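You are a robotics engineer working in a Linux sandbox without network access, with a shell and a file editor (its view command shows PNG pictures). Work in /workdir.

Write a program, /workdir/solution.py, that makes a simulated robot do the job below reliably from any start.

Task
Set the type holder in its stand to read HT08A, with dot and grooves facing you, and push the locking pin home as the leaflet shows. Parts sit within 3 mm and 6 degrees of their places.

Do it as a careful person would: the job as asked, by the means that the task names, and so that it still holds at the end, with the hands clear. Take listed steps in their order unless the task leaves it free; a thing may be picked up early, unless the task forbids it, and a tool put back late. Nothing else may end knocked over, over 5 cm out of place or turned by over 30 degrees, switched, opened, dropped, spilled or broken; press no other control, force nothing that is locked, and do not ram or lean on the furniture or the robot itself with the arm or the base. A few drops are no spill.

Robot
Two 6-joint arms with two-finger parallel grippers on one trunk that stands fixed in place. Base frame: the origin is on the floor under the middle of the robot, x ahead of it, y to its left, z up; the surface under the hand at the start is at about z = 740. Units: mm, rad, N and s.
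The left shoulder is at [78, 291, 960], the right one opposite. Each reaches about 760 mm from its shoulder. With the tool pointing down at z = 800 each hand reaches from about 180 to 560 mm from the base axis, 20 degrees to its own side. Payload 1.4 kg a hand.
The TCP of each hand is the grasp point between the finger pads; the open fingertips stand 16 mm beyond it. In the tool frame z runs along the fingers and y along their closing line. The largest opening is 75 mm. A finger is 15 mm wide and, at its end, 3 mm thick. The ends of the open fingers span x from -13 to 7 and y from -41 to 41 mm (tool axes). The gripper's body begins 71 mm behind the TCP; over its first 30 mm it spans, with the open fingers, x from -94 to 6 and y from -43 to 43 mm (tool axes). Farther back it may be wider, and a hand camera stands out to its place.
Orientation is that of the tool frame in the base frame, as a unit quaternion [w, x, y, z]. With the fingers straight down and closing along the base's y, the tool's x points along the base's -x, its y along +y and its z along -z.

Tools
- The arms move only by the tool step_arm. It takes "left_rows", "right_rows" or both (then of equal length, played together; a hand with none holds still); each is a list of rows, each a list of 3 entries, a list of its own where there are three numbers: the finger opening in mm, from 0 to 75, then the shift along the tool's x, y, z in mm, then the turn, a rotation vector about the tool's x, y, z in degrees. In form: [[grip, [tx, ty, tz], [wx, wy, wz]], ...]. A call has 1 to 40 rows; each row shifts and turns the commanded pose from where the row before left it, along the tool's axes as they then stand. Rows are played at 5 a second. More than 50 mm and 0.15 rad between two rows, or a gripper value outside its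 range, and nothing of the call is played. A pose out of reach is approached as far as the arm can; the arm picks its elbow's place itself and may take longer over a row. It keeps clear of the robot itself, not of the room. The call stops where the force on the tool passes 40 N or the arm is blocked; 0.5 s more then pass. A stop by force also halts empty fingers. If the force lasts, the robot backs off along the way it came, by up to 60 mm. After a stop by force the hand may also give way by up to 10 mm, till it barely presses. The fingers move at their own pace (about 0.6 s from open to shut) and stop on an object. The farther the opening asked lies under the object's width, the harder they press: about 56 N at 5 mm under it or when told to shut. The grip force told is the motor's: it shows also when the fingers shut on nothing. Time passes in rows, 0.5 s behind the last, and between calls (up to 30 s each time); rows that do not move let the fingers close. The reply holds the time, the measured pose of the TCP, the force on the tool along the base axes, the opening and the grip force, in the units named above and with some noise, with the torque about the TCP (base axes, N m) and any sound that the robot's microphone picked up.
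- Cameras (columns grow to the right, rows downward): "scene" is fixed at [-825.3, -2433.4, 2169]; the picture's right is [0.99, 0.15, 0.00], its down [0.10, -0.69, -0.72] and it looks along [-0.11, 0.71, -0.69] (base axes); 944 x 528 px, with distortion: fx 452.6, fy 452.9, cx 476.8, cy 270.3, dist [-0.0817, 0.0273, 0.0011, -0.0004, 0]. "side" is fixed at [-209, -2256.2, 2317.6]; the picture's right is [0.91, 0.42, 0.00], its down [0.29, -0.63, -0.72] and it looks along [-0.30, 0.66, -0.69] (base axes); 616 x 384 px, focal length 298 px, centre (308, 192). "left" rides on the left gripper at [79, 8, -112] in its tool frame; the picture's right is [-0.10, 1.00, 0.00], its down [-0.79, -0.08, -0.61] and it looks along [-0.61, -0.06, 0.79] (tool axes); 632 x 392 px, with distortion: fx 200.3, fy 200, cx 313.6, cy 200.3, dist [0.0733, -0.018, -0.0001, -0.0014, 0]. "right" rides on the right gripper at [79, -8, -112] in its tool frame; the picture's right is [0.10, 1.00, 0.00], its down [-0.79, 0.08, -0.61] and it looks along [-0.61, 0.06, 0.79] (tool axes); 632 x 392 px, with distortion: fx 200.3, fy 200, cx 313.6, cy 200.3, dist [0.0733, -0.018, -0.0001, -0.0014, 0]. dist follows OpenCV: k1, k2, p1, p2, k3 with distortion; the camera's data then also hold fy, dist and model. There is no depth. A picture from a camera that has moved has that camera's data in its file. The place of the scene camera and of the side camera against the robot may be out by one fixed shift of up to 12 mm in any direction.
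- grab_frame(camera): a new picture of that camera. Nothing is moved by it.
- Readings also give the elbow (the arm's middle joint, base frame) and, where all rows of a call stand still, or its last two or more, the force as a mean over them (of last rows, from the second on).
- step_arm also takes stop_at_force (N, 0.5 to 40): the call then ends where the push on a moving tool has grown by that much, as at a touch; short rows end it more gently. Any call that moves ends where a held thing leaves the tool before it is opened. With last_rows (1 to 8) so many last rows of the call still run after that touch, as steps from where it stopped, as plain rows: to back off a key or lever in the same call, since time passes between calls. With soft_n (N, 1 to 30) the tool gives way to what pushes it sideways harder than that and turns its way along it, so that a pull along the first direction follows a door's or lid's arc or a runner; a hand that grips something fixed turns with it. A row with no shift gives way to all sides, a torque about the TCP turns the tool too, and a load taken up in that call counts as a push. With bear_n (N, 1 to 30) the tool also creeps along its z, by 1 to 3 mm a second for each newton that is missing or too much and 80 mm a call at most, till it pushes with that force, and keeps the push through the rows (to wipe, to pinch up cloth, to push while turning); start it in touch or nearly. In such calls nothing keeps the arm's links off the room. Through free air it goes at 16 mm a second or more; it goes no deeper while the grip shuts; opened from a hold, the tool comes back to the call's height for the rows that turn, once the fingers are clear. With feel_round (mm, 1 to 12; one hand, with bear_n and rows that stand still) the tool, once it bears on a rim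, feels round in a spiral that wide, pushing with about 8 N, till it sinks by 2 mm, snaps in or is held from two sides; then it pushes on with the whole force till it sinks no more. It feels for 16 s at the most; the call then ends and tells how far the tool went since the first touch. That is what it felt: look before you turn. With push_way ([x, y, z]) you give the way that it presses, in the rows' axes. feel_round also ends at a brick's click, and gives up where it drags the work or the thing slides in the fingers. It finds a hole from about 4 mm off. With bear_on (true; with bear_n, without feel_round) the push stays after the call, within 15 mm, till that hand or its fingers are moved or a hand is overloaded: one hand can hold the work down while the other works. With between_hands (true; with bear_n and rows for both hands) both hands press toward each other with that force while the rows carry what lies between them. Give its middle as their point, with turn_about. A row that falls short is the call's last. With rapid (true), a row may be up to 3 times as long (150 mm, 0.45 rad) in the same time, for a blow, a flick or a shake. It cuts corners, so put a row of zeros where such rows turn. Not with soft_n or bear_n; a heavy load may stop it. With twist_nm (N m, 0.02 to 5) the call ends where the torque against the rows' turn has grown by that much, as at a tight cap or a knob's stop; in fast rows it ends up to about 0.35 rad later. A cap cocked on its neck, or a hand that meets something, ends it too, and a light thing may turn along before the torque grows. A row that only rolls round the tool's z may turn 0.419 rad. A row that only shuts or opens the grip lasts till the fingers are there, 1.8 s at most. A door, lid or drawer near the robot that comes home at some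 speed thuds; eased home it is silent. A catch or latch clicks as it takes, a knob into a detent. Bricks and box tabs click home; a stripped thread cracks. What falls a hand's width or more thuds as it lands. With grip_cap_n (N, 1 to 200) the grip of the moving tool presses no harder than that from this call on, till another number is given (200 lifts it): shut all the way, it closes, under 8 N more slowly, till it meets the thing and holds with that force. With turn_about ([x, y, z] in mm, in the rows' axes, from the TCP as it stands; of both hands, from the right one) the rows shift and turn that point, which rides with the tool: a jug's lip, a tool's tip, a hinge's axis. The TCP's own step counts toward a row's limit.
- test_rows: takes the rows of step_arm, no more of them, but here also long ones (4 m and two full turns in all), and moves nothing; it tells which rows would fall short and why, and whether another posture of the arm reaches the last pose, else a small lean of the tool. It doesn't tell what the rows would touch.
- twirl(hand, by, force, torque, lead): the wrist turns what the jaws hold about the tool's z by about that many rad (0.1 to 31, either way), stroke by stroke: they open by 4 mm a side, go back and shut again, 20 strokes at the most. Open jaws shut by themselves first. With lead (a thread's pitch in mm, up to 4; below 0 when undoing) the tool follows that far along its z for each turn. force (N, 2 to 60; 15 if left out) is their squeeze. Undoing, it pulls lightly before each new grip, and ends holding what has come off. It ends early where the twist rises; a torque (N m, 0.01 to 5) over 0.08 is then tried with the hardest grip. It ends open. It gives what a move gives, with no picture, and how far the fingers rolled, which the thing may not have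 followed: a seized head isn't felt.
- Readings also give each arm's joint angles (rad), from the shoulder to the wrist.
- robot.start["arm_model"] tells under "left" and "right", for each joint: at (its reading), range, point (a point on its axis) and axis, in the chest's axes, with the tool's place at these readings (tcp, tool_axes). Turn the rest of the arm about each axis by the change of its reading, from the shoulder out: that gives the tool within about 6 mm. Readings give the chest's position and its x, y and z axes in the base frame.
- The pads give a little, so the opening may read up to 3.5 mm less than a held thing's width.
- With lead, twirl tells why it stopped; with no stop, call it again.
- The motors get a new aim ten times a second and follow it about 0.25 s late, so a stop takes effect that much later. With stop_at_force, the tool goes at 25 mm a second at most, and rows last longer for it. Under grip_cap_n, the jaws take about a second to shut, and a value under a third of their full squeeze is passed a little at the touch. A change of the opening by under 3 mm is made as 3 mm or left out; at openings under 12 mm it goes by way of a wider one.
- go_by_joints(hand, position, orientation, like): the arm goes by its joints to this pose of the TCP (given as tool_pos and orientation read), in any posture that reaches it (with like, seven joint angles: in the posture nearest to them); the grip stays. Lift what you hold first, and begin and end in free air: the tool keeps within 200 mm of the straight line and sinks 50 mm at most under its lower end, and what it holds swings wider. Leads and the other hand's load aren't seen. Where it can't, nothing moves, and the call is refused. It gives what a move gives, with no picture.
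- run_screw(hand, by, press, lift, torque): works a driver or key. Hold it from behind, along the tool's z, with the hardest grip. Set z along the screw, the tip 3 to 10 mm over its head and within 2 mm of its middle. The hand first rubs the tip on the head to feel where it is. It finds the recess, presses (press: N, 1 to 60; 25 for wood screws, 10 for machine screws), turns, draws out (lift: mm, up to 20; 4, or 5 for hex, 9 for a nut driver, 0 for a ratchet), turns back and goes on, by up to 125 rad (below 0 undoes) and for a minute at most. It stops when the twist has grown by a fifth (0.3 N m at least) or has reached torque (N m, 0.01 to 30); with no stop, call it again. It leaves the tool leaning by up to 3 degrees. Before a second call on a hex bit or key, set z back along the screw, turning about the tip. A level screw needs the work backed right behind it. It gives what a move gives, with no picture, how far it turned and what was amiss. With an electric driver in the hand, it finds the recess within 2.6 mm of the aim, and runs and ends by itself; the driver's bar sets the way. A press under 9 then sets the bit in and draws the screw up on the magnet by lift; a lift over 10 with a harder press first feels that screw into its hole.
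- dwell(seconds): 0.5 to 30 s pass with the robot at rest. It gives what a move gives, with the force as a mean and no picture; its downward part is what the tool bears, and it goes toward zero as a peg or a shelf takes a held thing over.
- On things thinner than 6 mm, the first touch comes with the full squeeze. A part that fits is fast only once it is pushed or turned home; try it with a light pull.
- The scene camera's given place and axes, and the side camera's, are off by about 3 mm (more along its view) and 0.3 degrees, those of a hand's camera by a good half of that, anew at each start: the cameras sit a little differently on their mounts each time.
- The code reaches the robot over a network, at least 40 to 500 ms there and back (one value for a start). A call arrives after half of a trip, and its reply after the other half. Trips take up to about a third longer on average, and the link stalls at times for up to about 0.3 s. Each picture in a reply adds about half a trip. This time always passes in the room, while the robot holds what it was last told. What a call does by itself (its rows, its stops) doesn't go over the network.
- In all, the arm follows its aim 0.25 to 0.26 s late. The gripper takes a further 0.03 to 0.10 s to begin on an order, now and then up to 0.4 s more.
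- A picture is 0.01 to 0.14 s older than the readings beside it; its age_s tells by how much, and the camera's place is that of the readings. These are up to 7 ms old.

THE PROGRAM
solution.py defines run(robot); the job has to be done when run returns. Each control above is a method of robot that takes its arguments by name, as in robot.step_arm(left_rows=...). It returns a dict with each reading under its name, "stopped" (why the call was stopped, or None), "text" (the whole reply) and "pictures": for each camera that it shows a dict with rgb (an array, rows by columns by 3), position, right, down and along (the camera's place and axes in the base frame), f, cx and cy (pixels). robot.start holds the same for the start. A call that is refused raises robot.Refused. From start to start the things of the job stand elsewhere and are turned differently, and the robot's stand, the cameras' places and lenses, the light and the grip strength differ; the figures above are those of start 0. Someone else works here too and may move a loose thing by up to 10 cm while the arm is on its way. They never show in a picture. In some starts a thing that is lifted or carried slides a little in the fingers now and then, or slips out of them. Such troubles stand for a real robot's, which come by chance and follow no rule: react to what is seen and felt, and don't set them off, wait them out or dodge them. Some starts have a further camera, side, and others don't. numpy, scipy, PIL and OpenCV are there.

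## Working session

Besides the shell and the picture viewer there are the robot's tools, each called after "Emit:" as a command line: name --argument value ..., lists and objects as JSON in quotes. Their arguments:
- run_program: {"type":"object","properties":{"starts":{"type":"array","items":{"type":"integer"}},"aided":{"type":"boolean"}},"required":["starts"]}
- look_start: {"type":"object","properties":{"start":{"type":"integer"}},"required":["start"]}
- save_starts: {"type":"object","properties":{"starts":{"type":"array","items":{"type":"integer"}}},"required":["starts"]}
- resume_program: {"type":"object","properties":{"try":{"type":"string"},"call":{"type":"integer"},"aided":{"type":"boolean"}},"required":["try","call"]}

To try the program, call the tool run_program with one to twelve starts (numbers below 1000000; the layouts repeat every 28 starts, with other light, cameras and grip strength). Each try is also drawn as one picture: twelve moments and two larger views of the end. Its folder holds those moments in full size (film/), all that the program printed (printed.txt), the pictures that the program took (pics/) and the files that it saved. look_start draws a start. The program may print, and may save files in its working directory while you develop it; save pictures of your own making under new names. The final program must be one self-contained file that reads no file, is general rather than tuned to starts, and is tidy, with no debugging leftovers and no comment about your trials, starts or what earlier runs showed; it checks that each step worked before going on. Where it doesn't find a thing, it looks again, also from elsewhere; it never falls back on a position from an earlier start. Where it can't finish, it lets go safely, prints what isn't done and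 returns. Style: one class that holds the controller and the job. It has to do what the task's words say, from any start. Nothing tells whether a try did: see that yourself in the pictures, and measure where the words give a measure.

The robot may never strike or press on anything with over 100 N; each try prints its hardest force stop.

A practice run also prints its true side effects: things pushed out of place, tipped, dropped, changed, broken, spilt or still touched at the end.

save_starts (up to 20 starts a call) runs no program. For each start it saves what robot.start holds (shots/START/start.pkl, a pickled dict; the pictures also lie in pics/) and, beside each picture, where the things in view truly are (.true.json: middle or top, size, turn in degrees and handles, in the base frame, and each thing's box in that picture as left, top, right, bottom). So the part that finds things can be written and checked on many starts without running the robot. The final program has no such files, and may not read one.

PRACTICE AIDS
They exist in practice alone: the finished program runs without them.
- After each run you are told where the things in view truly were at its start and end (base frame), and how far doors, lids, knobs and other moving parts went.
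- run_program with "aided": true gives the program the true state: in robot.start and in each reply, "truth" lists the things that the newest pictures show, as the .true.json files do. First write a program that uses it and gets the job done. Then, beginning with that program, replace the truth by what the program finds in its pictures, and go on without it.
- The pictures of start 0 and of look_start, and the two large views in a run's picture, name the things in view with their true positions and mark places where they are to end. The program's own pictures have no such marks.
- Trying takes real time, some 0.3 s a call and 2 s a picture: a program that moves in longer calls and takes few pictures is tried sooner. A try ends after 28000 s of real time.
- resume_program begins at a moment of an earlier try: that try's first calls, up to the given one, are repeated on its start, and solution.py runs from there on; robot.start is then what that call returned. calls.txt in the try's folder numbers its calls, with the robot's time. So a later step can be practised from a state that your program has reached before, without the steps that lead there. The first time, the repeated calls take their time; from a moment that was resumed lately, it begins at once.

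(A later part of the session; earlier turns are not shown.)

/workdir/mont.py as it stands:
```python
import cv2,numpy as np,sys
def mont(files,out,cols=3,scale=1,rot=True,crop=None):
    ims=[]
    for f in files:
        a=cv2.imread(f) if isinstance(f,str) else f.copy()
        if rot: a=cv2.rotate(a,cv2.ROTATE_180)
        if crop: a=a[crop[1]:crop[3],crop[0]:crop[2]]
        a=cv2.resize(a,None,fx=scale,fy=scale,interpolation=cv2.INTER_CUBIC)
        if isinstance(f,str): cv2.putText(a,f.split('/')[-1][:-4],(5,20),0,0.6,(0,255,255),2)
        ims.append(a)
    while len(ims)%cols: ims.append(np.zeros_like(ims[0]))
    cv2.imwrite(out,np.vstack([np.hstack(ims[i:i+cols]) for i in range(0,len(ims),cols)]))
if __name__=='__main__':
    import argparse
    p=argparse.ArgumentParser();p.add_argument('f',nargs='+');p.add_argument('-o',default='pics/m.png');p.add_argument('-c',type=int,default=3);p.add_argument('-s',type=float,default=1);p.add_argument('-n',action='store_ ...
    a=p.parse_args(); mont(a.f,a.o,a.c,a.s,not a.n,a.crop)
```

View /workdir/pics/m.png

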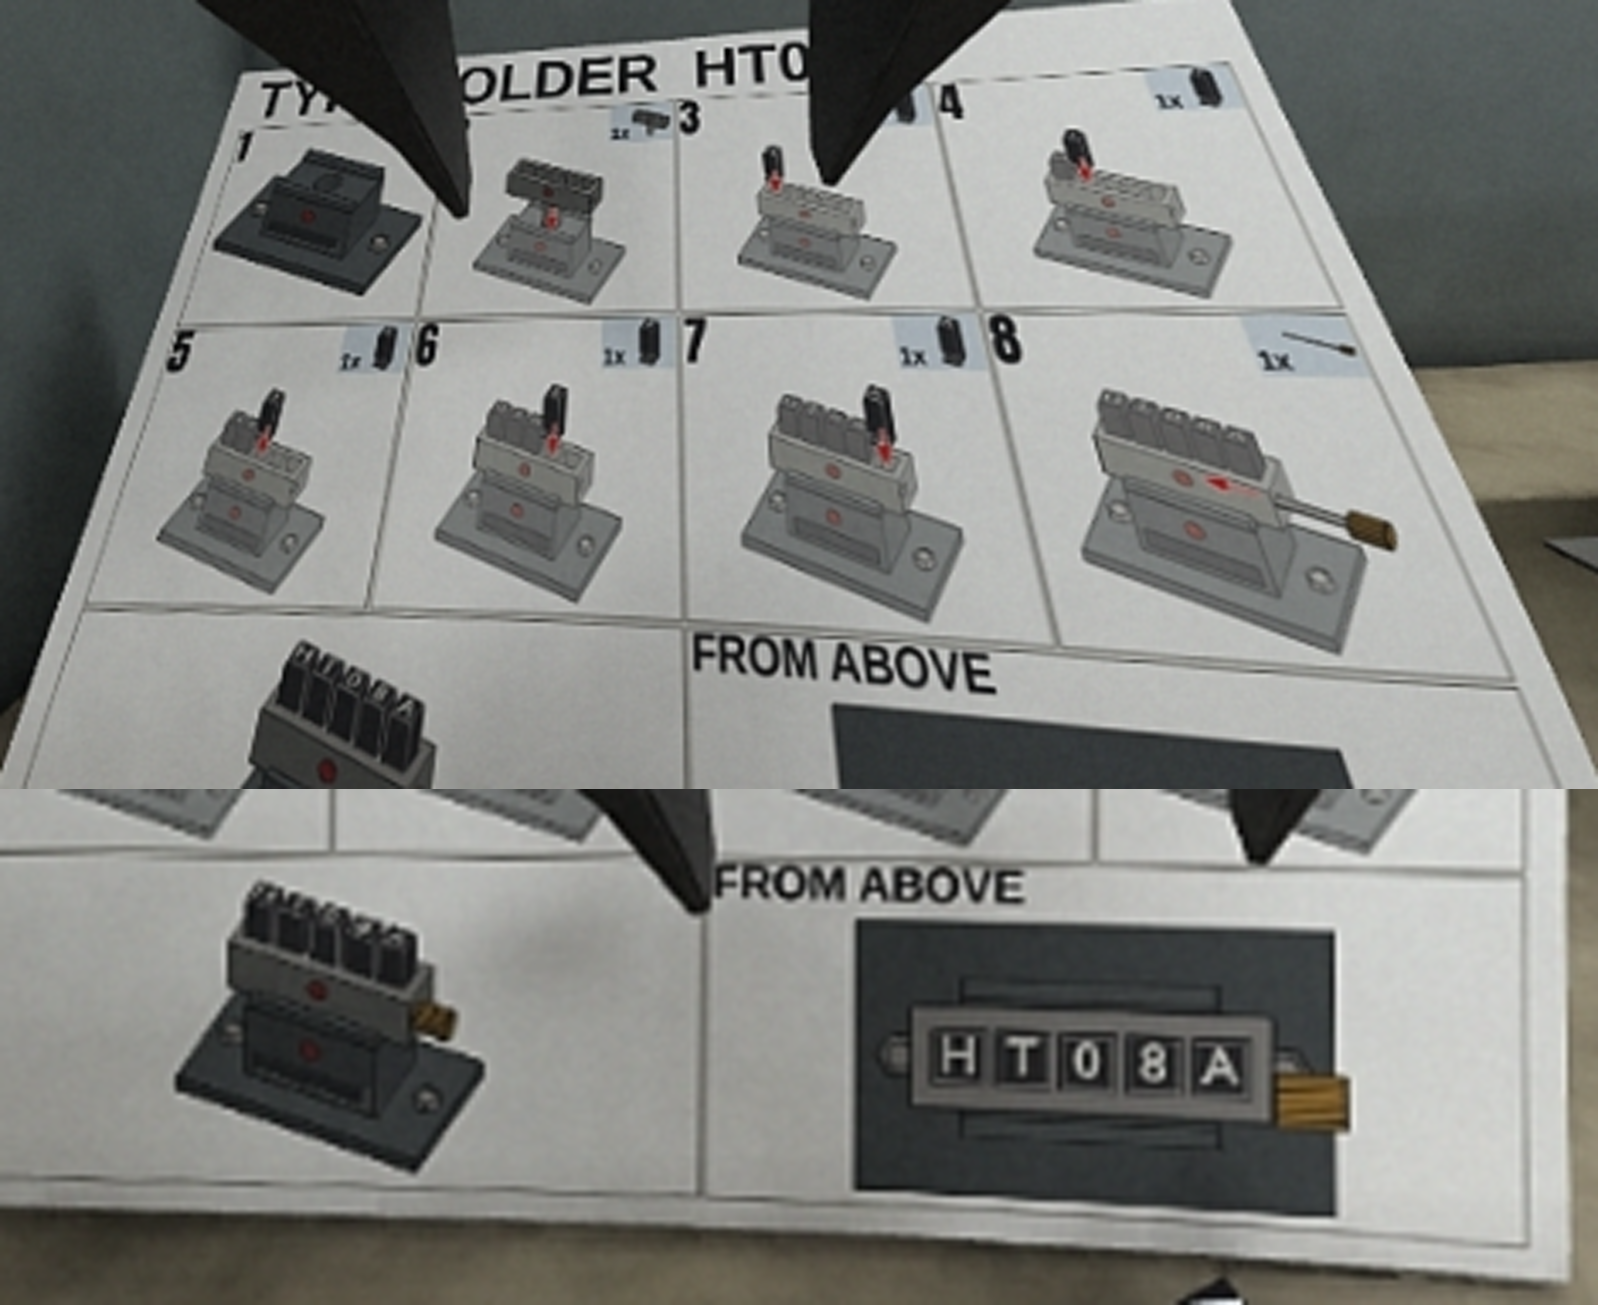

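View /workdir/pics/m2.png

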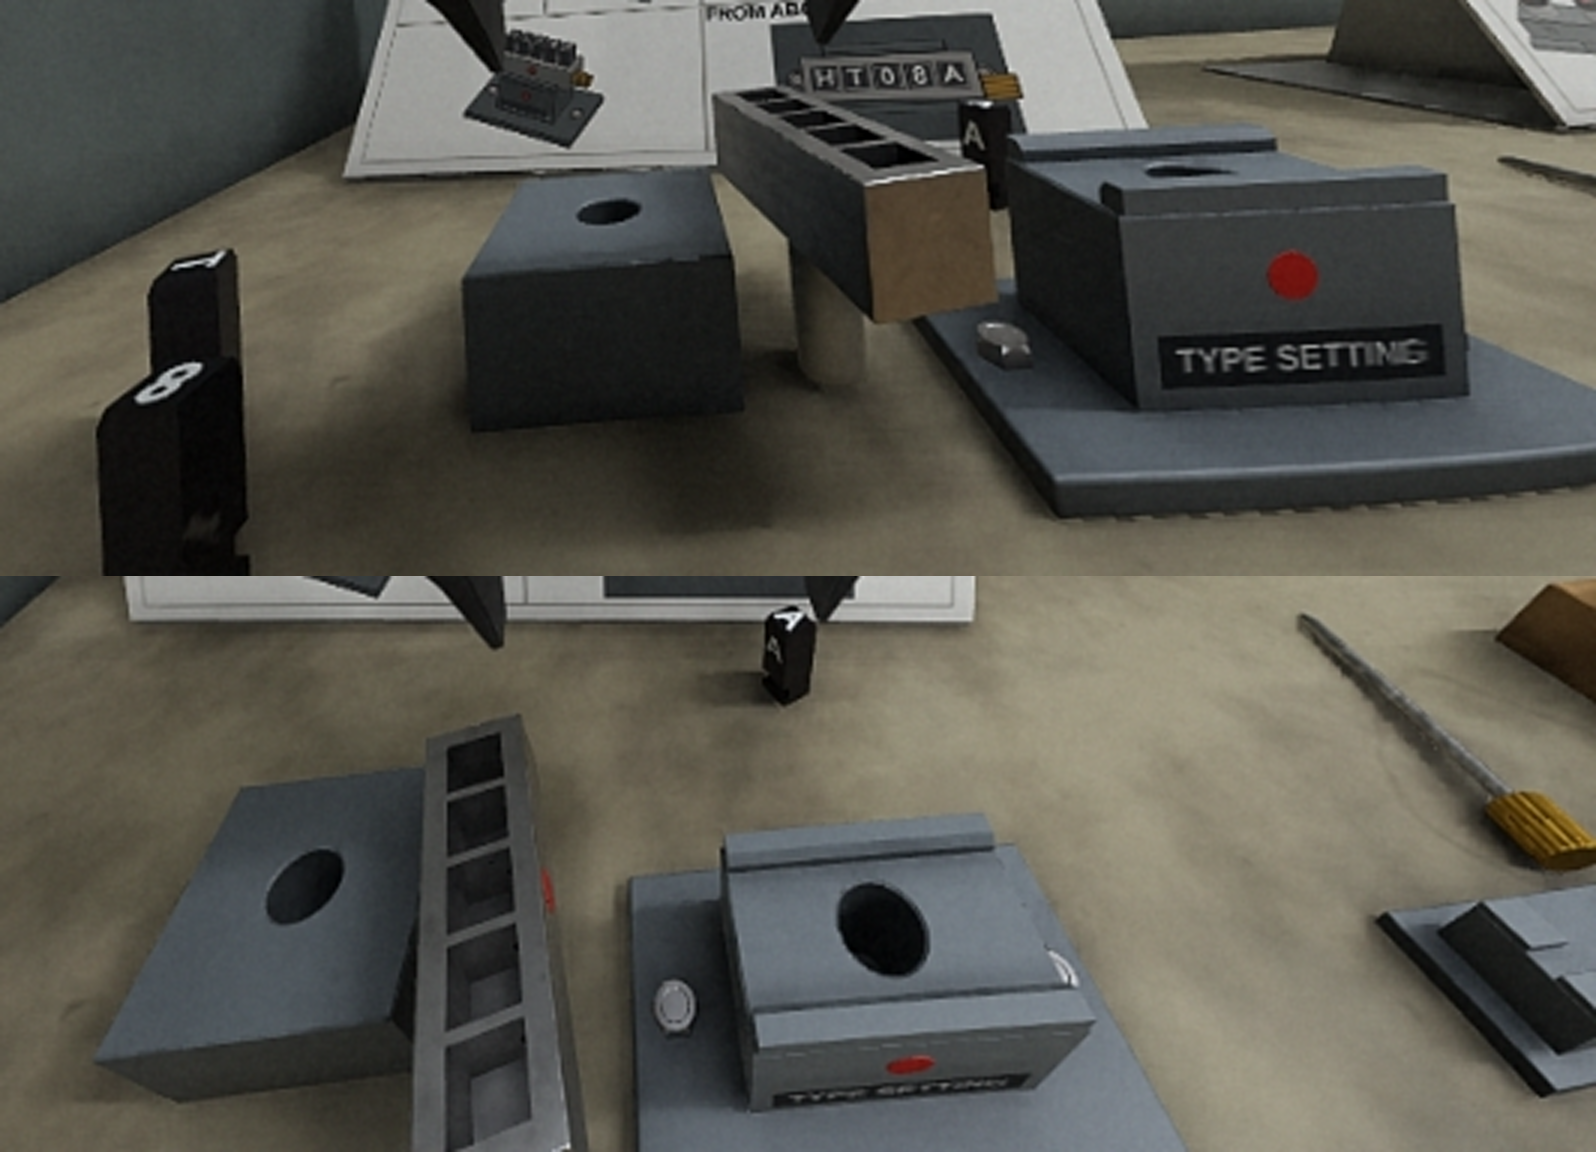

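```bash
cd /workdir; mkdir -p dev; cat > dev/kin.py <<'E'
import numpy as np
from scipy.spatial.transform import Rotation as Ro
import cv2
def rotv(v): return cv2.Rodrigues(np.asarray(v,float).reshape(3,1))[0]
def logr(R): return Ro.from_matrix(R).as_rotvec()
def q2R(q): return Ro.from_quat([q[1],q[2],q[3],q[0]]).as_matrix()
def Rz(d): return rotv([0,0,np.radians(d)])
def Ry(d): return rotv([0,np.radians(d),0])
def Rx(d): return rotv([np.radians(d),0,0])
DOWN=np.array([[-1.,0,0],[0,1,0],[0,0,-1]])
def T(R=None,p=(0,0,0)):
    M=np.eye(4)
    if R is not None: M[:3,:3]=R
    M[:3,3]=p; return M
def inv(M): return T(M[:3,:3].T,-M[:3,:3].T@M[:3,3])
J=[0,1,3,4,5,6]
def ortho(R):
    u,_,v=np.linalg.svd(R); return u@v
class Kin:
    def __init__(s,start,h):
        m=start['arm_model'][h]
        s.at=np.array(m['at'])[J]; s.rng=np.array(m['range'])[J]
        s.pt=np.array(m['point'])[J]+[0,0,960]; s.ax=np.array(m['axis'])[J]; s.ax/=np.linalg.norm(s.ax,axis=1)[:,None]
        s.M=T(ortho(np.array(m['tool_axes']).T),np.array(m['tcp'])+[0,0,960])
    def fk(s,q,jac=False):
        A=np.eye(4); ax=[];pt=[]
        for i in range(6):
            ax.append(A[:3,:3]@s.ax[i]); pt.append(A[:3,:3]@s.pt[i]+A[:3,3])
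            R=rotv(s.ax[i]*(q[i]-s.at[i])); A=A@T(R,s.pt[i]-R@s.pt[i])
        A=A@s.M
        if not jac: return A
        ax=np.array(ax);pt=np.array(pt)
        return A,np.vstack([np.cross(ax,A[:3,3]-pt).T,ax.T]),pt,ax
    def ik(s,M,q0=None):
        q=(s.at if q0 is None else q0).copy(); W=np.array([1,1,1,200,200,200.])
        for it in range(60):
            A,Jm,_,_=s.fk(q,True)
            e=np.r_[M[:3,3]-A[:3,3],logr(M[:3,:3]@A[:3,:3].T)]*W
            if np.linalg.norm(e)<1e-3: break
            Jw=Jm*W[:,None]
            d=np.linalg.solve(Jw.T@Jw+4*np.eye(6),Jw.T@e)
            q=np.clip(q+d*min(1,0.4/np.abs(d).max()),s.rng[:,0],s.rng[:,1])
        return q,np.linalg.norm(e)
def pose(o,h): return T(q2R(o[h+'_orientation']),o[h+'_tool_pos'])
def joints(o,h): return np.array(o[h+'_joint angles'])[J]
E
python3 -c "
import sys;sys.path.insert(0,'dev')
from kin import *
import pickle
np.set_printoptions(precision=3,suppress=True,linewidth=150)
S=[pickle.load(open(f'shots/{s}/start.pkl','rb')) for s in range(28)]
for h in('left','right'):
    k=Kin(S[0],h)
    for s in (1,2,3,6,9,18,21):
        A=k.fk(Kin(S[s],h).at);B=pose(S[s],h); C=Kin(S[s],h).M
        print(h,s,A[:3,3]-B[:3,3],np.degrees(logr(A[:3,:3]@B[:3,:3].T)),A[:3,3]-C[:3,3])
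    A,Jm,pt,ax=k.fk(np.array([0,0,np.pi/2,0,np.pi/2,0]),True);print(A,pt,ax,sep='\n')
for s in range(0,28,4):
  for h in('left','right'):
    p=S[s]['pictures'][h]; C=T(np.array([p['right'],p['down'],p['along']]).T,p['position']); X=inv(Kin(S[s],h).M)@C
    print(s,h,X[:3].ravel(),p['f'],p['fy'],p['cx'],p['cy'],p['dist'])
"
```

```text
left 1 [ 0.24  -0.196  0.006] [-0.02  -0.066 -0.006] [0.04  0.004 0.006]
left 2 [0.068 0.006 0.147] [ 0.079 -0.01   0.018] [0.068 0.006 0.047]
left 3 [0.224 0.009 0.092] [ 0.041 -0.12  -0.011] [ 0.124 -0.091  0.092]
left 6 [ 0.258 -0.204  0.044] [ 0.075  0.071 -0.037] [ 0.058 -0.004  0.044]
left 9 [ 0.198  0.001 -0.074] [0.03  0.031 0.056] [0.098 0.001 0.026]
left 18 [ 0.169 -0.14  -0.024] [ 0.001 -0.074  0.061] [ 0.069 -0.04  -0.024]
left 21 [ 0.112 -0.005  0.167] [ 0.043  0.006 -0.051] [ 0.012 -0.005  0.067]
[[   0.      -0.       1.     565.229]
 [   0.       1.       0.     300.014]
 [  -1.       0.       0.    1240.088]
 [   0.       0.       0.       1.   ]]
[[  60.     300.     919.1  ]
 [  79.994  299.959  960.   ]
 [  80.017  299.949 1224.032]
 [ 324.971  299.986 1283.99 ]
 [ 398.956  300.041 1323.493]
 [ 434.276  300.015 1284.052]]
[[ 0.  0. -1.]
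 [-0.  1.  0.]
 [-0.  1.  0.]
 [-0.  1.  0.]
 [-0. -0.  1.]
 [-1. -0. -0.]]
right 1 [-0.008  0.056 -0.054] [0.028 0.048 0.028] [-0.008  0.056 -0.054]
right 2 [ 0.062 -0.005  0.037] [ 0.093  0.043 -0.088] [ 0.062 -0.005  0.037]
right 3 [-0.    -0.13  -0.011] [ 0.047 -0.024 -0.053] [-0.    -0.03  -0.011]
right 6 [-0.287 -0.029 -0.15 ] [ 0.074  0.007 -0.136] [ 0.013 -0.029 -0.05 ]
right 9 [-0.009 -0.094 -0.001] [ 0.019 -0.031  0.015] [-0.009  0.006 -0.001]
right 18 [ 0.009  0.003 -0.168] [0.063 0.041 0.042] [-0.091  0.003 -0.068]
right 21 [-0.054  0.06  -0.039] [-0.052  0.016  0.023] [ 0.046 -0.04  -0.039]
[[  -0.       0.       1.     565.357]
 [   0.       1.      -0.    -300.008]
 [  -1.       0.      -0.    1239.979]
 [   0.       0.       0.       1.   ]]
[[  60.    -300.     919.1  ]
 [  80.026 -299.998  960.   ]
 [  79.99  -299.961 1223.939]
 [ 325.026 -299.955 1284.017]
 [ 399.081 -300.007 1323.495]
 [ 434.331 -299.974 1284.012]]
[[ 0.  0.  1.]
 [ 0.  1.  0.]
 [ 0.  1.  0.]
 [ 0.  1. -0.]
 [-0. -0. -1.]
 [ 1. -0. -0.]]
0 left [  -0.096   -0.788   -0.608   78.413    0.995   -0.076   -0.059    7.998    0.001   -0.611    0.792 -111.793] 200.3 200.0 313.6 200.3 [ 0.073 -0.018 -0.    -0.001  0.   ]
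0 right [   0.099   -0.788   -0.608   78.727    0.995    0.079    0.06    -7.872    0.001   -0.611    0.792 -111.608] 200.3 200.0 313.6 200.3 [ 0.073 -0.018 -0.    -0.001  0.   ]
4 left [  -0.097   -0.787   -0.609   78.847    0.995   -0.077   -0.06     8.487    0.      -0.612    0.791 -111.646] 200.3 200.0 313.6 200.3 [ 0.073 -0.018 -0.    -0.001  0.   ]
4 right [   0.098   -0.787   -0.609   78.741    0.995    0.078    0.059   -7.73     0.001   -0.612    0.791 -111.584] 200.3 200.0 313.6 200.3 [ 0.073 -0.018 -0.    -0.001  0.   ]
8 left [  -0.098   -0.788   -0.608   78.586    0.995   -0.078   -0.06     7.819   -0.      -0.611    0.791 -111.925] 200.3 200.0 313.6 200.3 [ 0.073 -0.018 -0.    -0.001  0.   ]
8 right [   0.097   -0.788   -0.608   78.73     0.995    0.077    0.06    -7.821   -0.      -0.611    0.791 -111.765] 200.3 200.0 313.6 200.3 [ 0.073 -0.018 -0.    -0.001  0.   ]
12 left [  -0.096   -0.788   -0.609   79.629    0.995   -0.077   -0.058    7.33    -0.001   -0.611    0.791 -111.677] 200.3 200.0 313.6 200.3 [ 0.073 -0.018 -0.    -0.001  0.   ]
12 right [   0.099   -0.787   -0.609   79.227    0.995    0.078    0.061   -7.837   -0.001   -0.612    0.791 -111.576] 200.3 200.0 313.6 200.3 [ 0.073 -0.018 -0.    -0.001  0.   ]
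16 left [  -0.098   -0.788   -0.608   78.326    0.995   -0.078   -0.06     7.894   -0.001   -0.611    0.792 -111.691] 200.3 200.0 313.6 200.3 [ 0.073 -0.018 -0.    -0.001  0.   ]
16 right [   0.097   -0.788   -0.608   78.65     0.995    0.076    0.06    -7.884   -0.001   -0.611    0.792 -111.553] 200.3 200.0 313.6 200.3 [ 0.073 -0.018 -0.    -0.001  0.   ]
20 left [  -0.096   -0.786   -0.61    78.791    0.995   -0.076   -0.058    8.532   -0.001   -0.613    0.79  -111.918] 200.3 200.0 313.6 200.3 [ 0.073 -0.018 -0.    -0.001  0.   ]
20 right [   0.099   -0.786   -0.61    78.771    0.995    0.078    0.062   -7.325   -0.001   -0.613    0.79  -111.585] 200.3 200.0 313.6 200.3 [ 0.073 -0.018 -0.    -0.001  0.   ]
24 left [  -0.096   -0.786   -0.611   78.714    0.995   -0.075   -0.06     8.278    0.002   -0.614    0.79  -111.777] 200.3 200.0 313.6 200.3 [ 0.073 -0.018 -0.    -0.001  0.   ]
24 right [   0.099   -0.786   -0.61    78.874    0.995    0.079    0.059   -7.583    0.002   -0.613    0.79  -111.602] 200.3 200.0 313.6 200.3 [ 0.073 -0.018 -0.    -0.001  0.   ]
```

```bash
cd /workdir; cat > solution.py <<'E'
import sys
sys.path.insert(0,'/workdir/dev')
from exp import run
E
cat > dev/base.py <<'E'
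from kin import *
import pickle,time
np.set_printoptions(precision=2,suppress=True,linewidth=170)
class Rig:
    def __init__(s,r):
        s.r=r; s.last=r.start; s.log=[('start',{},r.start)]
        s.k={h:Kin(r.start,h) for h in('left','right')}
        s.cmd={h:pose(r.start,h) for h in s.k}; s.g={h:75 for h in s.k}
    def call(s,n,**kw):
        o=getattr(s.r,n)(**kw); s.log.append((n,kw,dict(o,cmd={h:s.cmd[h].copy() for h in s.cmd})))
        if 'clock' in o: s.last=o
        return o
    def rows(s,h,Ms):
        rows=[];C=s.cmd[h]
        for M in Ms:
            D=inv(C)@M; rows.append([float(s.g[h]),D[:3,3].tolist(),np.degrees(logr(D[:3,:3])).tolist()]); C=M
        return rows
    def play(s,h,Ms,**kw):
        for i in range(0,len(Ms),40):
            rows=s.rows(h,Ms[i:i+40]); s.cmd[h]=Ms[i:i+40][-1]
            o=s.call('step_arm',**{h+'_rows':rows},**kw)
            if o['stopped'] or 'short' in o['text']: print('!!',o['text'])
        return o
    def jmove(s,h,M,hold=1):
        k=s.k[h]; q0,_=k.ik(s.cmd[h],joints(s.last,h)); q1,e=k.ik(M)
        if e>0.5: print('unreachable',M[:3,3]); return None
        n=1
        while True:
            Ms=[k.fk(q0+(q1-q0)*i/n) for i in range(n+1)]
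            if all(np.linalg.norm(a[:3,3]-b[:3,3])<40 and np.linalg.norm(logr(a[:3,:3].T@b[:3,:3]))<0.13 for a,b in zip(Ms,Ms[1:])): break
            n+=1
        o=s.play(h,Ms[1:]+[Ms[-1]]*hold)
        print('dq',np.degrees(q1-q0),'err',np.degrees(joints(o,h)-q1),np.array(o[h+'_tool_pos'])-M[:3,3],o[h+'_ft_force'])
        return o
    def pic(s,h): return s.call('grab_frame',camera=h)
    def save(s): pickle.dump(s.log,open('log.pkl','wb'))
E
cat > dev/exp.py <<'E'
from base import *
def run(robot):
    a=Rig(robot); rng=np.random.default_rng(0); t=time.time()
    n=0
    while n<60:
        p=np.array([rng.uniform(330,600),rng.uniform(-100,340),rng.uniform(865,960)])
        R=Rz(rng.uniform(-100,100))@Ry(-rng.uniform(-5,30))@Rx(rng.uniform(-10,10))@DOWN
        M=T(R,p); q,e=a.k['left'].ik(M)
        if e>0.01 or np.any(q<a.k['left'].rng[:,0]+.1) or np.any(q>a.k['left'].rng[:,1]-.1) or q[2]<0.45: continue
        q0=joints(a.last,'left')
        if min(a.k['left'].fk(q0+(q-q0)*u)[2,3] for u in np.linspace(0,1,10))<858: continue
        a.jmove('left',M); a.pic('left'); n+=1
    a.save(); print(time.time()-t)
E
```

```text
(no output)
```

Emit:
run_program --starts '[2]' --aided true

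```text
start 2: the program ran to its end; ended at 189 s after 120 calls; force stops 0; side effects: none; picture: runs/005_start2/film.png
truly, at the start (base frame, mm): type holder middle [479.0, 191.0, 773.0], turned 12.0 degrees; figure eight type middle [427.0, 322.0, 761.0], turned 86.0 degrees; letter a type middle [579.0, 93.0, 761.0], turned -157.0 degrees; letter h type middle [412.0, -34.0, 761.0], turned -109.0 degrees; figure zero type middle [345.0, 25.0, 761.0], turned -19.0 degrees; letter t type middle [476.0, 355.0, 761.0], turned -162.0 degrees; locking pin middle [542.0, -121.0, 745.0], turned 169.0 degrees; knurled nut middle [320.0, -425.0, 752.0], turned -90.0 degrees; large collet middle [315.0, -345.0, 760.0], turned -90.0 degrees; letter v type middle [317.0, 219.0, 767.0], turned -90.0 degrees; letter m type middle [363.0, 173.0, 767.0], turned -90.0 degrees; letter x type middle [317.0, 127.0, 767.0], turned -90.0 degrees; small collet middle [315.0, -280.0, 760.0], turned -90.0 degrees; type block middle [340.0, 150.0, 748.0], turned -90.0 degrees; holder block middle [500.0, 250.0, 759.0], turned -90.0 degrees; medium collet middle [315.0, -215.0, 760.0], turned -90.0 degrees
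truly, at the end (base frame, mm): type holder middle [479.0, 191.0, 773.0], turned 12.0 degrees; figure eight type middle [427.0, 322.0, 761.0], turned 86.0 degrees; letter a type middle [579.0, 93.0, 761.0], turned -157.0 degrees; letter h type middle [412.0, -34.0, 761.0], turned -109.0 degrees; figure zero type middle [345.0, 25.0, 761.0], turned -19.0 degrees; letter t type middle [476.0, 355.0, 761.0], turned -162.0 degrees; locking pin middle [542.0, -121.0, 745.0], turned 169.0 degrees; letter x type middle [317.0, 127.0, 767.0], turned -90.0 degrees; letter m type middle [363.0, 173.0, 767.0], turned -90.0 degrees; type block middle [340.0, 150.0, 748.0], turned -90.0 degrees; letter v type middle [317.0, 219.0, 767.0], turned -90.0 degrees; knurled nut middle [320.0, -425.0, 752.0], turned -90.0 degrees; large collet middle [315.0, -345.0, 760.0], turned -90.0 degrees; small collet middle [315.0, -280.0, 760.0], turned -90.0 degrees; pin rest middle [462.0, -90.0, 752.0], turned -88.0 degrees; holder block middle [500.0, 250.0, 759.0], turned -90.0 degrees
r [-0.02 -0.23  0.45  0.3  -0.4   0.5 ] [-3.54 -0.91 -0.59] [1.1, 0.4, 1.6]
dq [  9.7  -21.52  31.    -0.74  -0.77  56.68] err [-0.2   0.32 -0.12  0.23  0.2  -1.01] [-0.12  2.84 -1.24] [4.0, -1.3, 1.9]
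dq [  -8.04   19.21  -17.5     7.67   -9.83 -115.76] err [-0.07  0.07 -0.44  0.07  0.63  0.67] [1.39 2.58 1.18] [-5.1, -0.1, -1.2]
dq [  4.64 -27.14  26.09  -6.97   9.8   70.53] err [-0.01  0.06  0.17  0.22 -0.46 -0.59] [-1.6  -0.64 -0.22] [3.7, 0.7, 0.4]
dq [ 12.84  10.9   -7.49 -16.55   7.07   4.51] err [ 0.04  0.21 -0.93  1.36 -0.65 -0.39] [-1.56 -1.64  2.26] [-4.1, 1.8, -0.6]
dq [  2.62  31.18 -53.13  31.81   0.2   49.3 ] err [ 0.06 -0.31  0.28 -0.65 -0.28 -0.7 ] [ 0.86 -0.91  1.53] [-7.0, 3.6, -1.4]
dq [ -4.62 -19.49  34.17 -22.16   7.14 -46.01] err [-0.02  0.55 -0.49  0.71 -0.49  0.73] [-1.65 -1.23 -1.63] [4.4, -2.4, 0.9]
dq [-11.18 -10.56  27.81 -10.1   18.16  84.11] err [ 0.04  0.51 -0.57  0.73 -0.78 -0.76] [-1.17 -2.33 -1.23] [4.0, -1.2, -0.2]
dq [   2.45    7.05  -20.51   16.96  -30.48 -132.59] err [-0.   -0.36  0.29 -0.71  0.71  0.74] [1.58 1.64 1.01] [-3.1, 0.9, -1.4]
dq [ -1.53 -12.38  15.66  -0.51  13.91 141.25] err [ 0.1   0.22  0.27 -0.02 -0.37 -0.65] [-2.44 -1.81 -2.18] [3.7, -0.5, 0.5]
dq [ 27.19  12.62 -17.64 -17.46 -19.09 -98.74] err [ 0.12  0.03 -0.02  0.65  0.67  0.8 ] [-1.46  2.1  -0.22] [-4.0, 4.1, -0.8]
dq [-24.47  10.38 -16.85  23.75   9.65 100.76] err [ 0.01 -0.38  0.27 -0.41 -0.16 -0.67] [ 0.49 -0.2   2.1 ] [-5.4, 1.1, -1.8]
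dq [  32.76   -1.59    4.93  -15.05  -18.24 -112.2 ] err [ 0.26  0.29 -0.36  0.55  0.67  0.72] [-0.81  0.17 -1.35] [-2.0, 1.8, -2.0]
dq [-20.42   4.15  -0.94  12.88  12.48  16.77] err [-0.24 -0.54  0.46 -0.77 -0.19 -0.8 ] [2.26 1.39 1.43] [-0.2, 0.0, 0.7]
dq [  0.36 -37.49  41.63 -10.5   19.29  86.13] err [ 0.2   0.06  0.42  0.05 -0.4  -0.47] [-3.68 -1.14 -2.71] [3.4, -1.8, 0.7]
dq [ 18.07   8.39 -12.57  -8.49   0.7  -47.5 ] err [ 0.12 -0.31  0.38  0.34 -0.47  0.68] [-3.81 -0.04 -0.32] [-1.4, 2.0, -0.8]
dq [-25.4   28.93 -38.08   6.99 -27.68 -51.84] err [ 0.14 -0.93  1.16 -1.03  1.2   0.67] [0.72 2.04 2.27] [-6.5, 2.0, -1.9]
dq [  0.67 -43.11  57.93  -2.    28.    65.9 ] err [-0.13  0.52 -0.16  0.05 -0.61 -0.88] [-0.47 -0.21 -1.98] [2.5, -1.3, 1.2]
dq [  0.71  17.36  -5.07  -6.82 -24.23 -92.67] err [-0.15 -0.51  0.62  0.16  0.52  0.58] [-2.93  3.35  0.37] [-0.3, -0.4, 1.0]
dq [12.75 -3.94 -7.81 -3.14  5.96 50.98] err [ 0.5   0.05  0.    0.78 -0.17 -0.38] [-5.02 -0.86 -0.44] [-1.1, 0.1, -1.4]
72.56361818313599
```

```bash
cd /workdir; python3 mont.py $(ls runs/005_start2/pics/*_left.png | sed -n 2,13p) -n
```

```text
(no output)
```

View /workdir/pics/m.png

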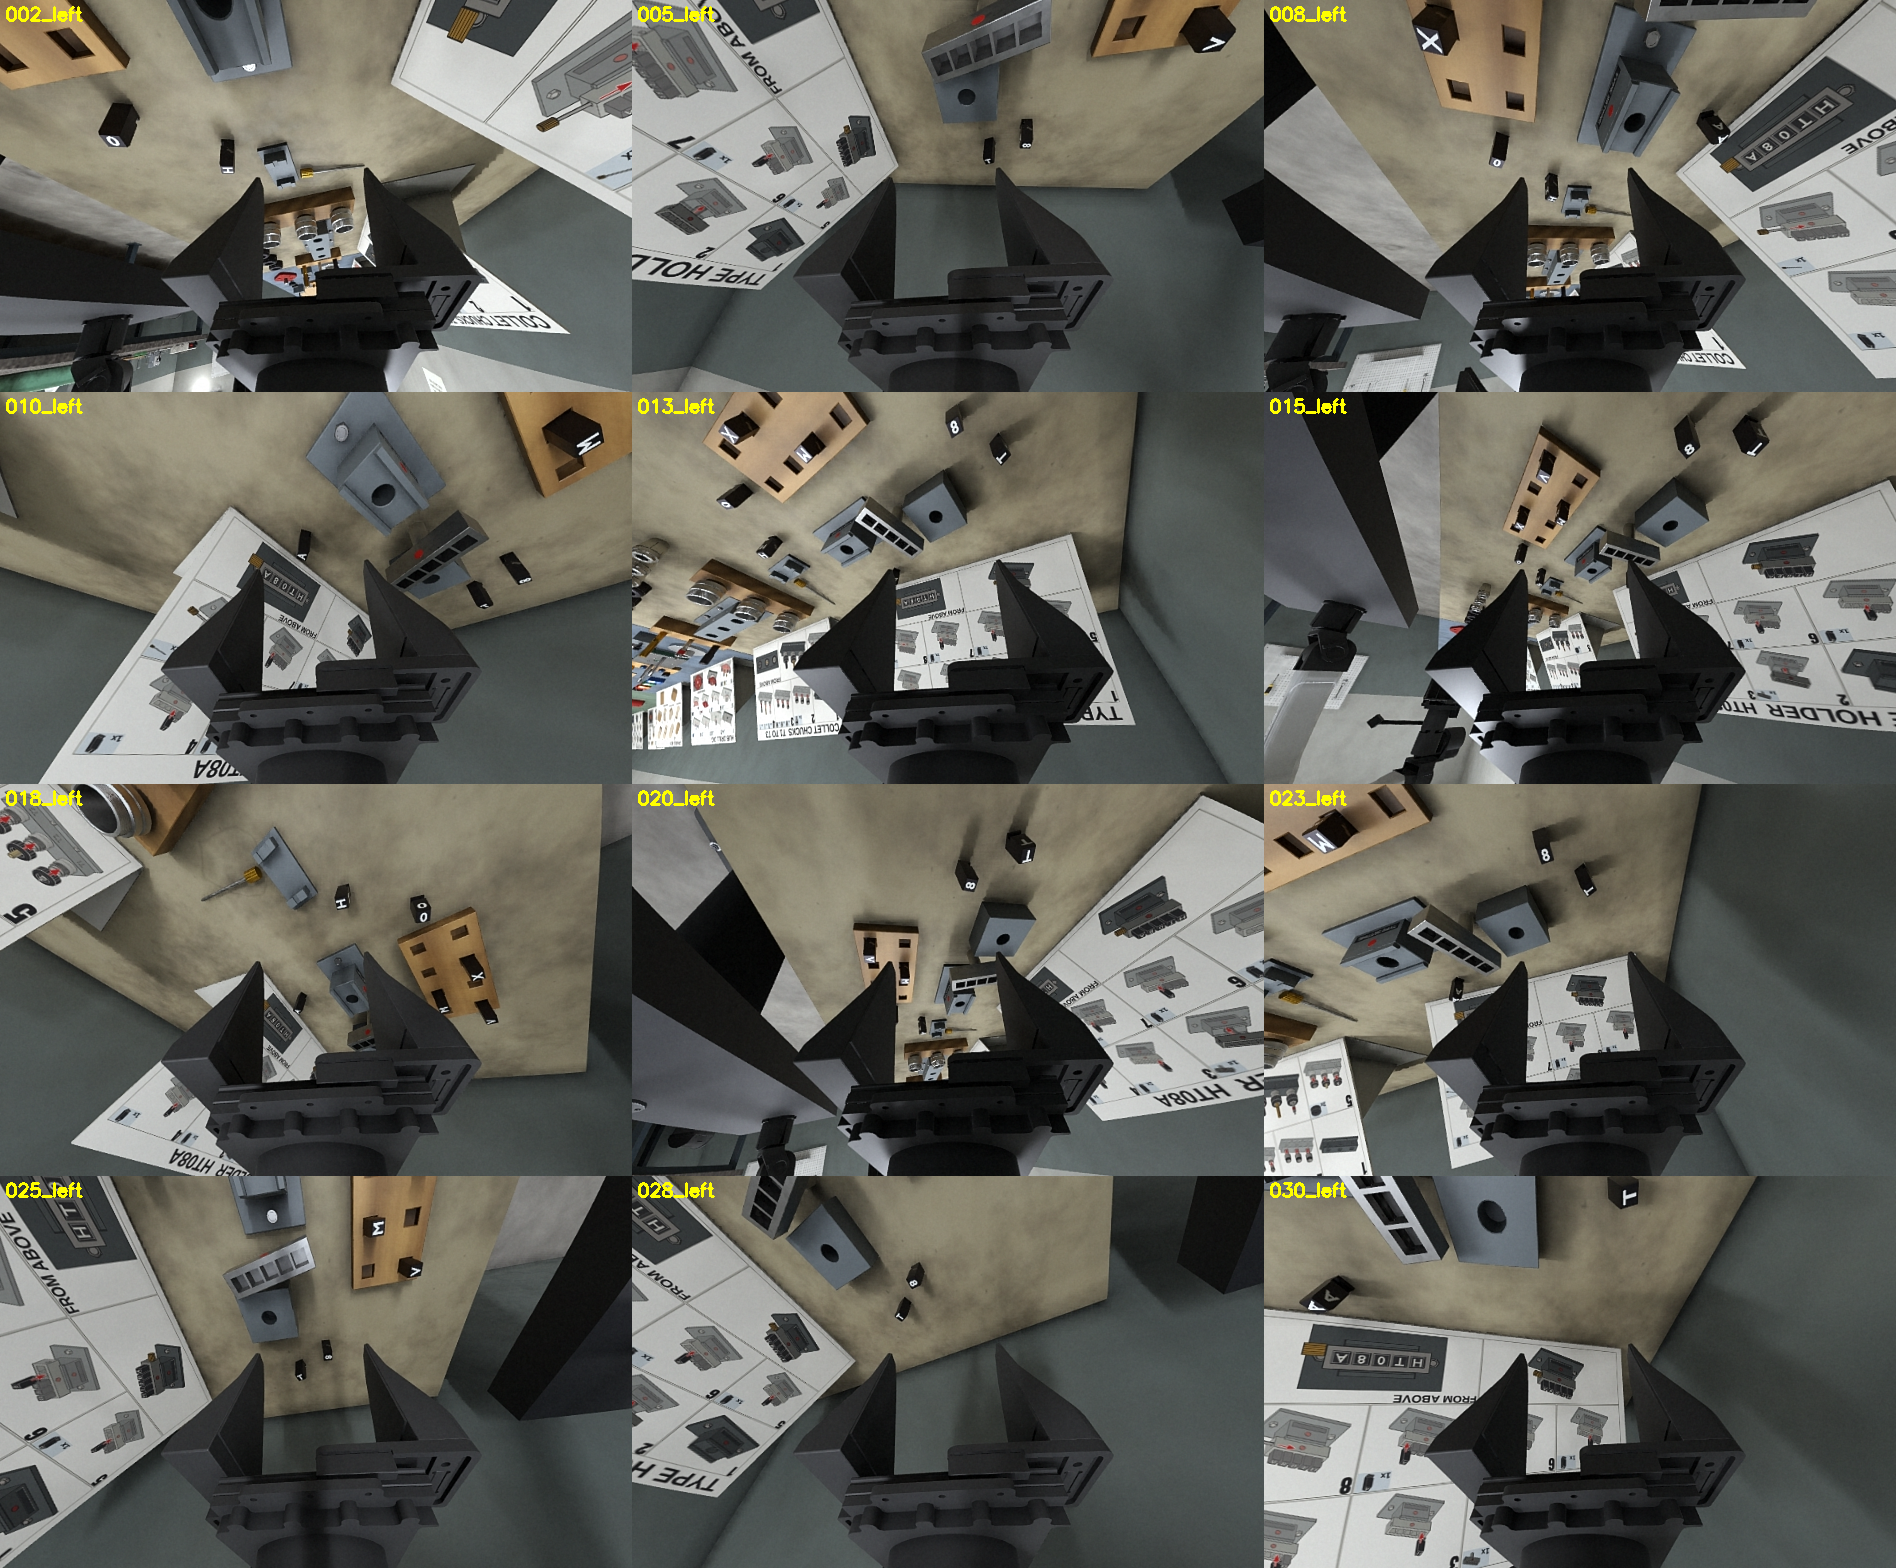

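```bash
cd /workdir; cat > dev/vis0.py <<'E'
from kin import *
import pickle
np.set_printoptions(precision=2,suppress=True,linewidth=170)
class View:
    def __init__(s,p,o,h):
        s.rgb=p['rgb']; s.h=h; s.q=joints(o,h); s.tool=pose(o,h); s.width=o[h+'_width']; s.o={k:v for k,v in o.items() if k not in('pictures',)}
        s.C0=T(ortho(np.array([p['right'],p['down'],p['along']]).T),p['position']); s.C=s.C0.copy()
        s.K=np.array([[p['f'],0,p['cx']],[0,p['fy'],p['cy']],[0,0,1]]); s.dist=np.array(p['dist'])
    def proj(s,P,C=None):
        C=s.C if C is None else C
        Q=(P-C[:3,3])@C[:3,:3]; z=Q[...,2]; zz=np.maximum(z,1e-3); x=Q[...,0]/zz;y=Q[...,1]/zz
        r2=x*x+y*y; k1,k2,p1,p2,_=s.dist; g=1+k1*r2+k2*r2*r2
        u=(x*g+2*p1*x*y+p2*(r2+2*x*x))*s.K[0,0]+s.K[0,2]; v=(y*g+p1*(r2+2*y*y)+2*p2*x*y)*s.K[1,1]+s.K[1,2]
        bad=(z<1)|(r2>4)
        return np.stack([np.where(bad,-1e3,u),np.where(bad,-1e3,v)],-1)
    def rays(s,uv):
        n=cv2.undistortPointsIter(np.asarray(uv,float).reshape(-1,1,2),s.K,s.dist,None,None,(3,30,1e-9)).reshape(-1,2)
        return np.c_[n,np.ones(len(n))]
    def onz(s,uv,z):
        d=s.rays(uv)@s.C[:3,:3].T; return s.C[:3,3]+d*((z-s.C[2,3])/d[:,2])[:,None]
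def load(run):
    L=pickle.load(open(f'/workdir/runs/{run}/log.pkl','rb')); V=[];last=L[0][2]
    for n,kw,o in L[1:]:
        if 'clock' in o: last=o
        for h,p in o.get('pictures',{}).items():
            if h in('left','right'): V.append(View(p,last,h))
    return L,V
E
cat > /tmp/a.py <<'E'
import sys;sys.path.insert(0,'/workdir/dev')
from vis0 import *
L,V=load('005_start2')
st=np.array([v.rgb for v in V]).astype(np.float32)
g=st.mean(3); med=np.percentile(g,85,axis=0)
cv2.imwrite('pics/m2.png',cv2.resize(np.clip(np.median(st,0)[...,::-1]*2,0,255).astype(np.uint8),None,fx=2,fy=2))
X,Y=np.meshgrid(np.arange(150,750,1.5),np.arange(-300,450,1.5),indexing='ij');P=np.stack([X,Y,X*0+740],-1)
ims=[]
for v in V[:8]:
    uv=v.proj(P).astype(np.float32)
    im=cv2.remap(v.rgb,uv,None,cv2.INTER_LINEAR)[::-1,::-1,::-1]
    ims.append(im)
cv2.imwrite('pics/m.png',np.vstack([np.hstack(ims[:4]),np.hstack(ims[4:])]))
k=Kin(L[0][2],'left')
for v in V[:5]:
    X=inv(k.fk(v.q))@v.C0; print(X[:3,3],np.degrees(logr(X[:3,:3])))
E
python3 /tmp/a.py
```

```text
[  80.05    7.69 -112.5 ] [-28.45 -31.27  91.91]
[  78.13    7.45 -111.22] [-28.47 -31.43  91.57]
[  80.32    8.02 -111.91] [-28.46 -31.27  91.83]
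[  78.18    8.41 -110.83] [-28.58 -31.36  91.76]
[  79.83    8.65 -111.92] [-28.46 -31.49  91.81]
```

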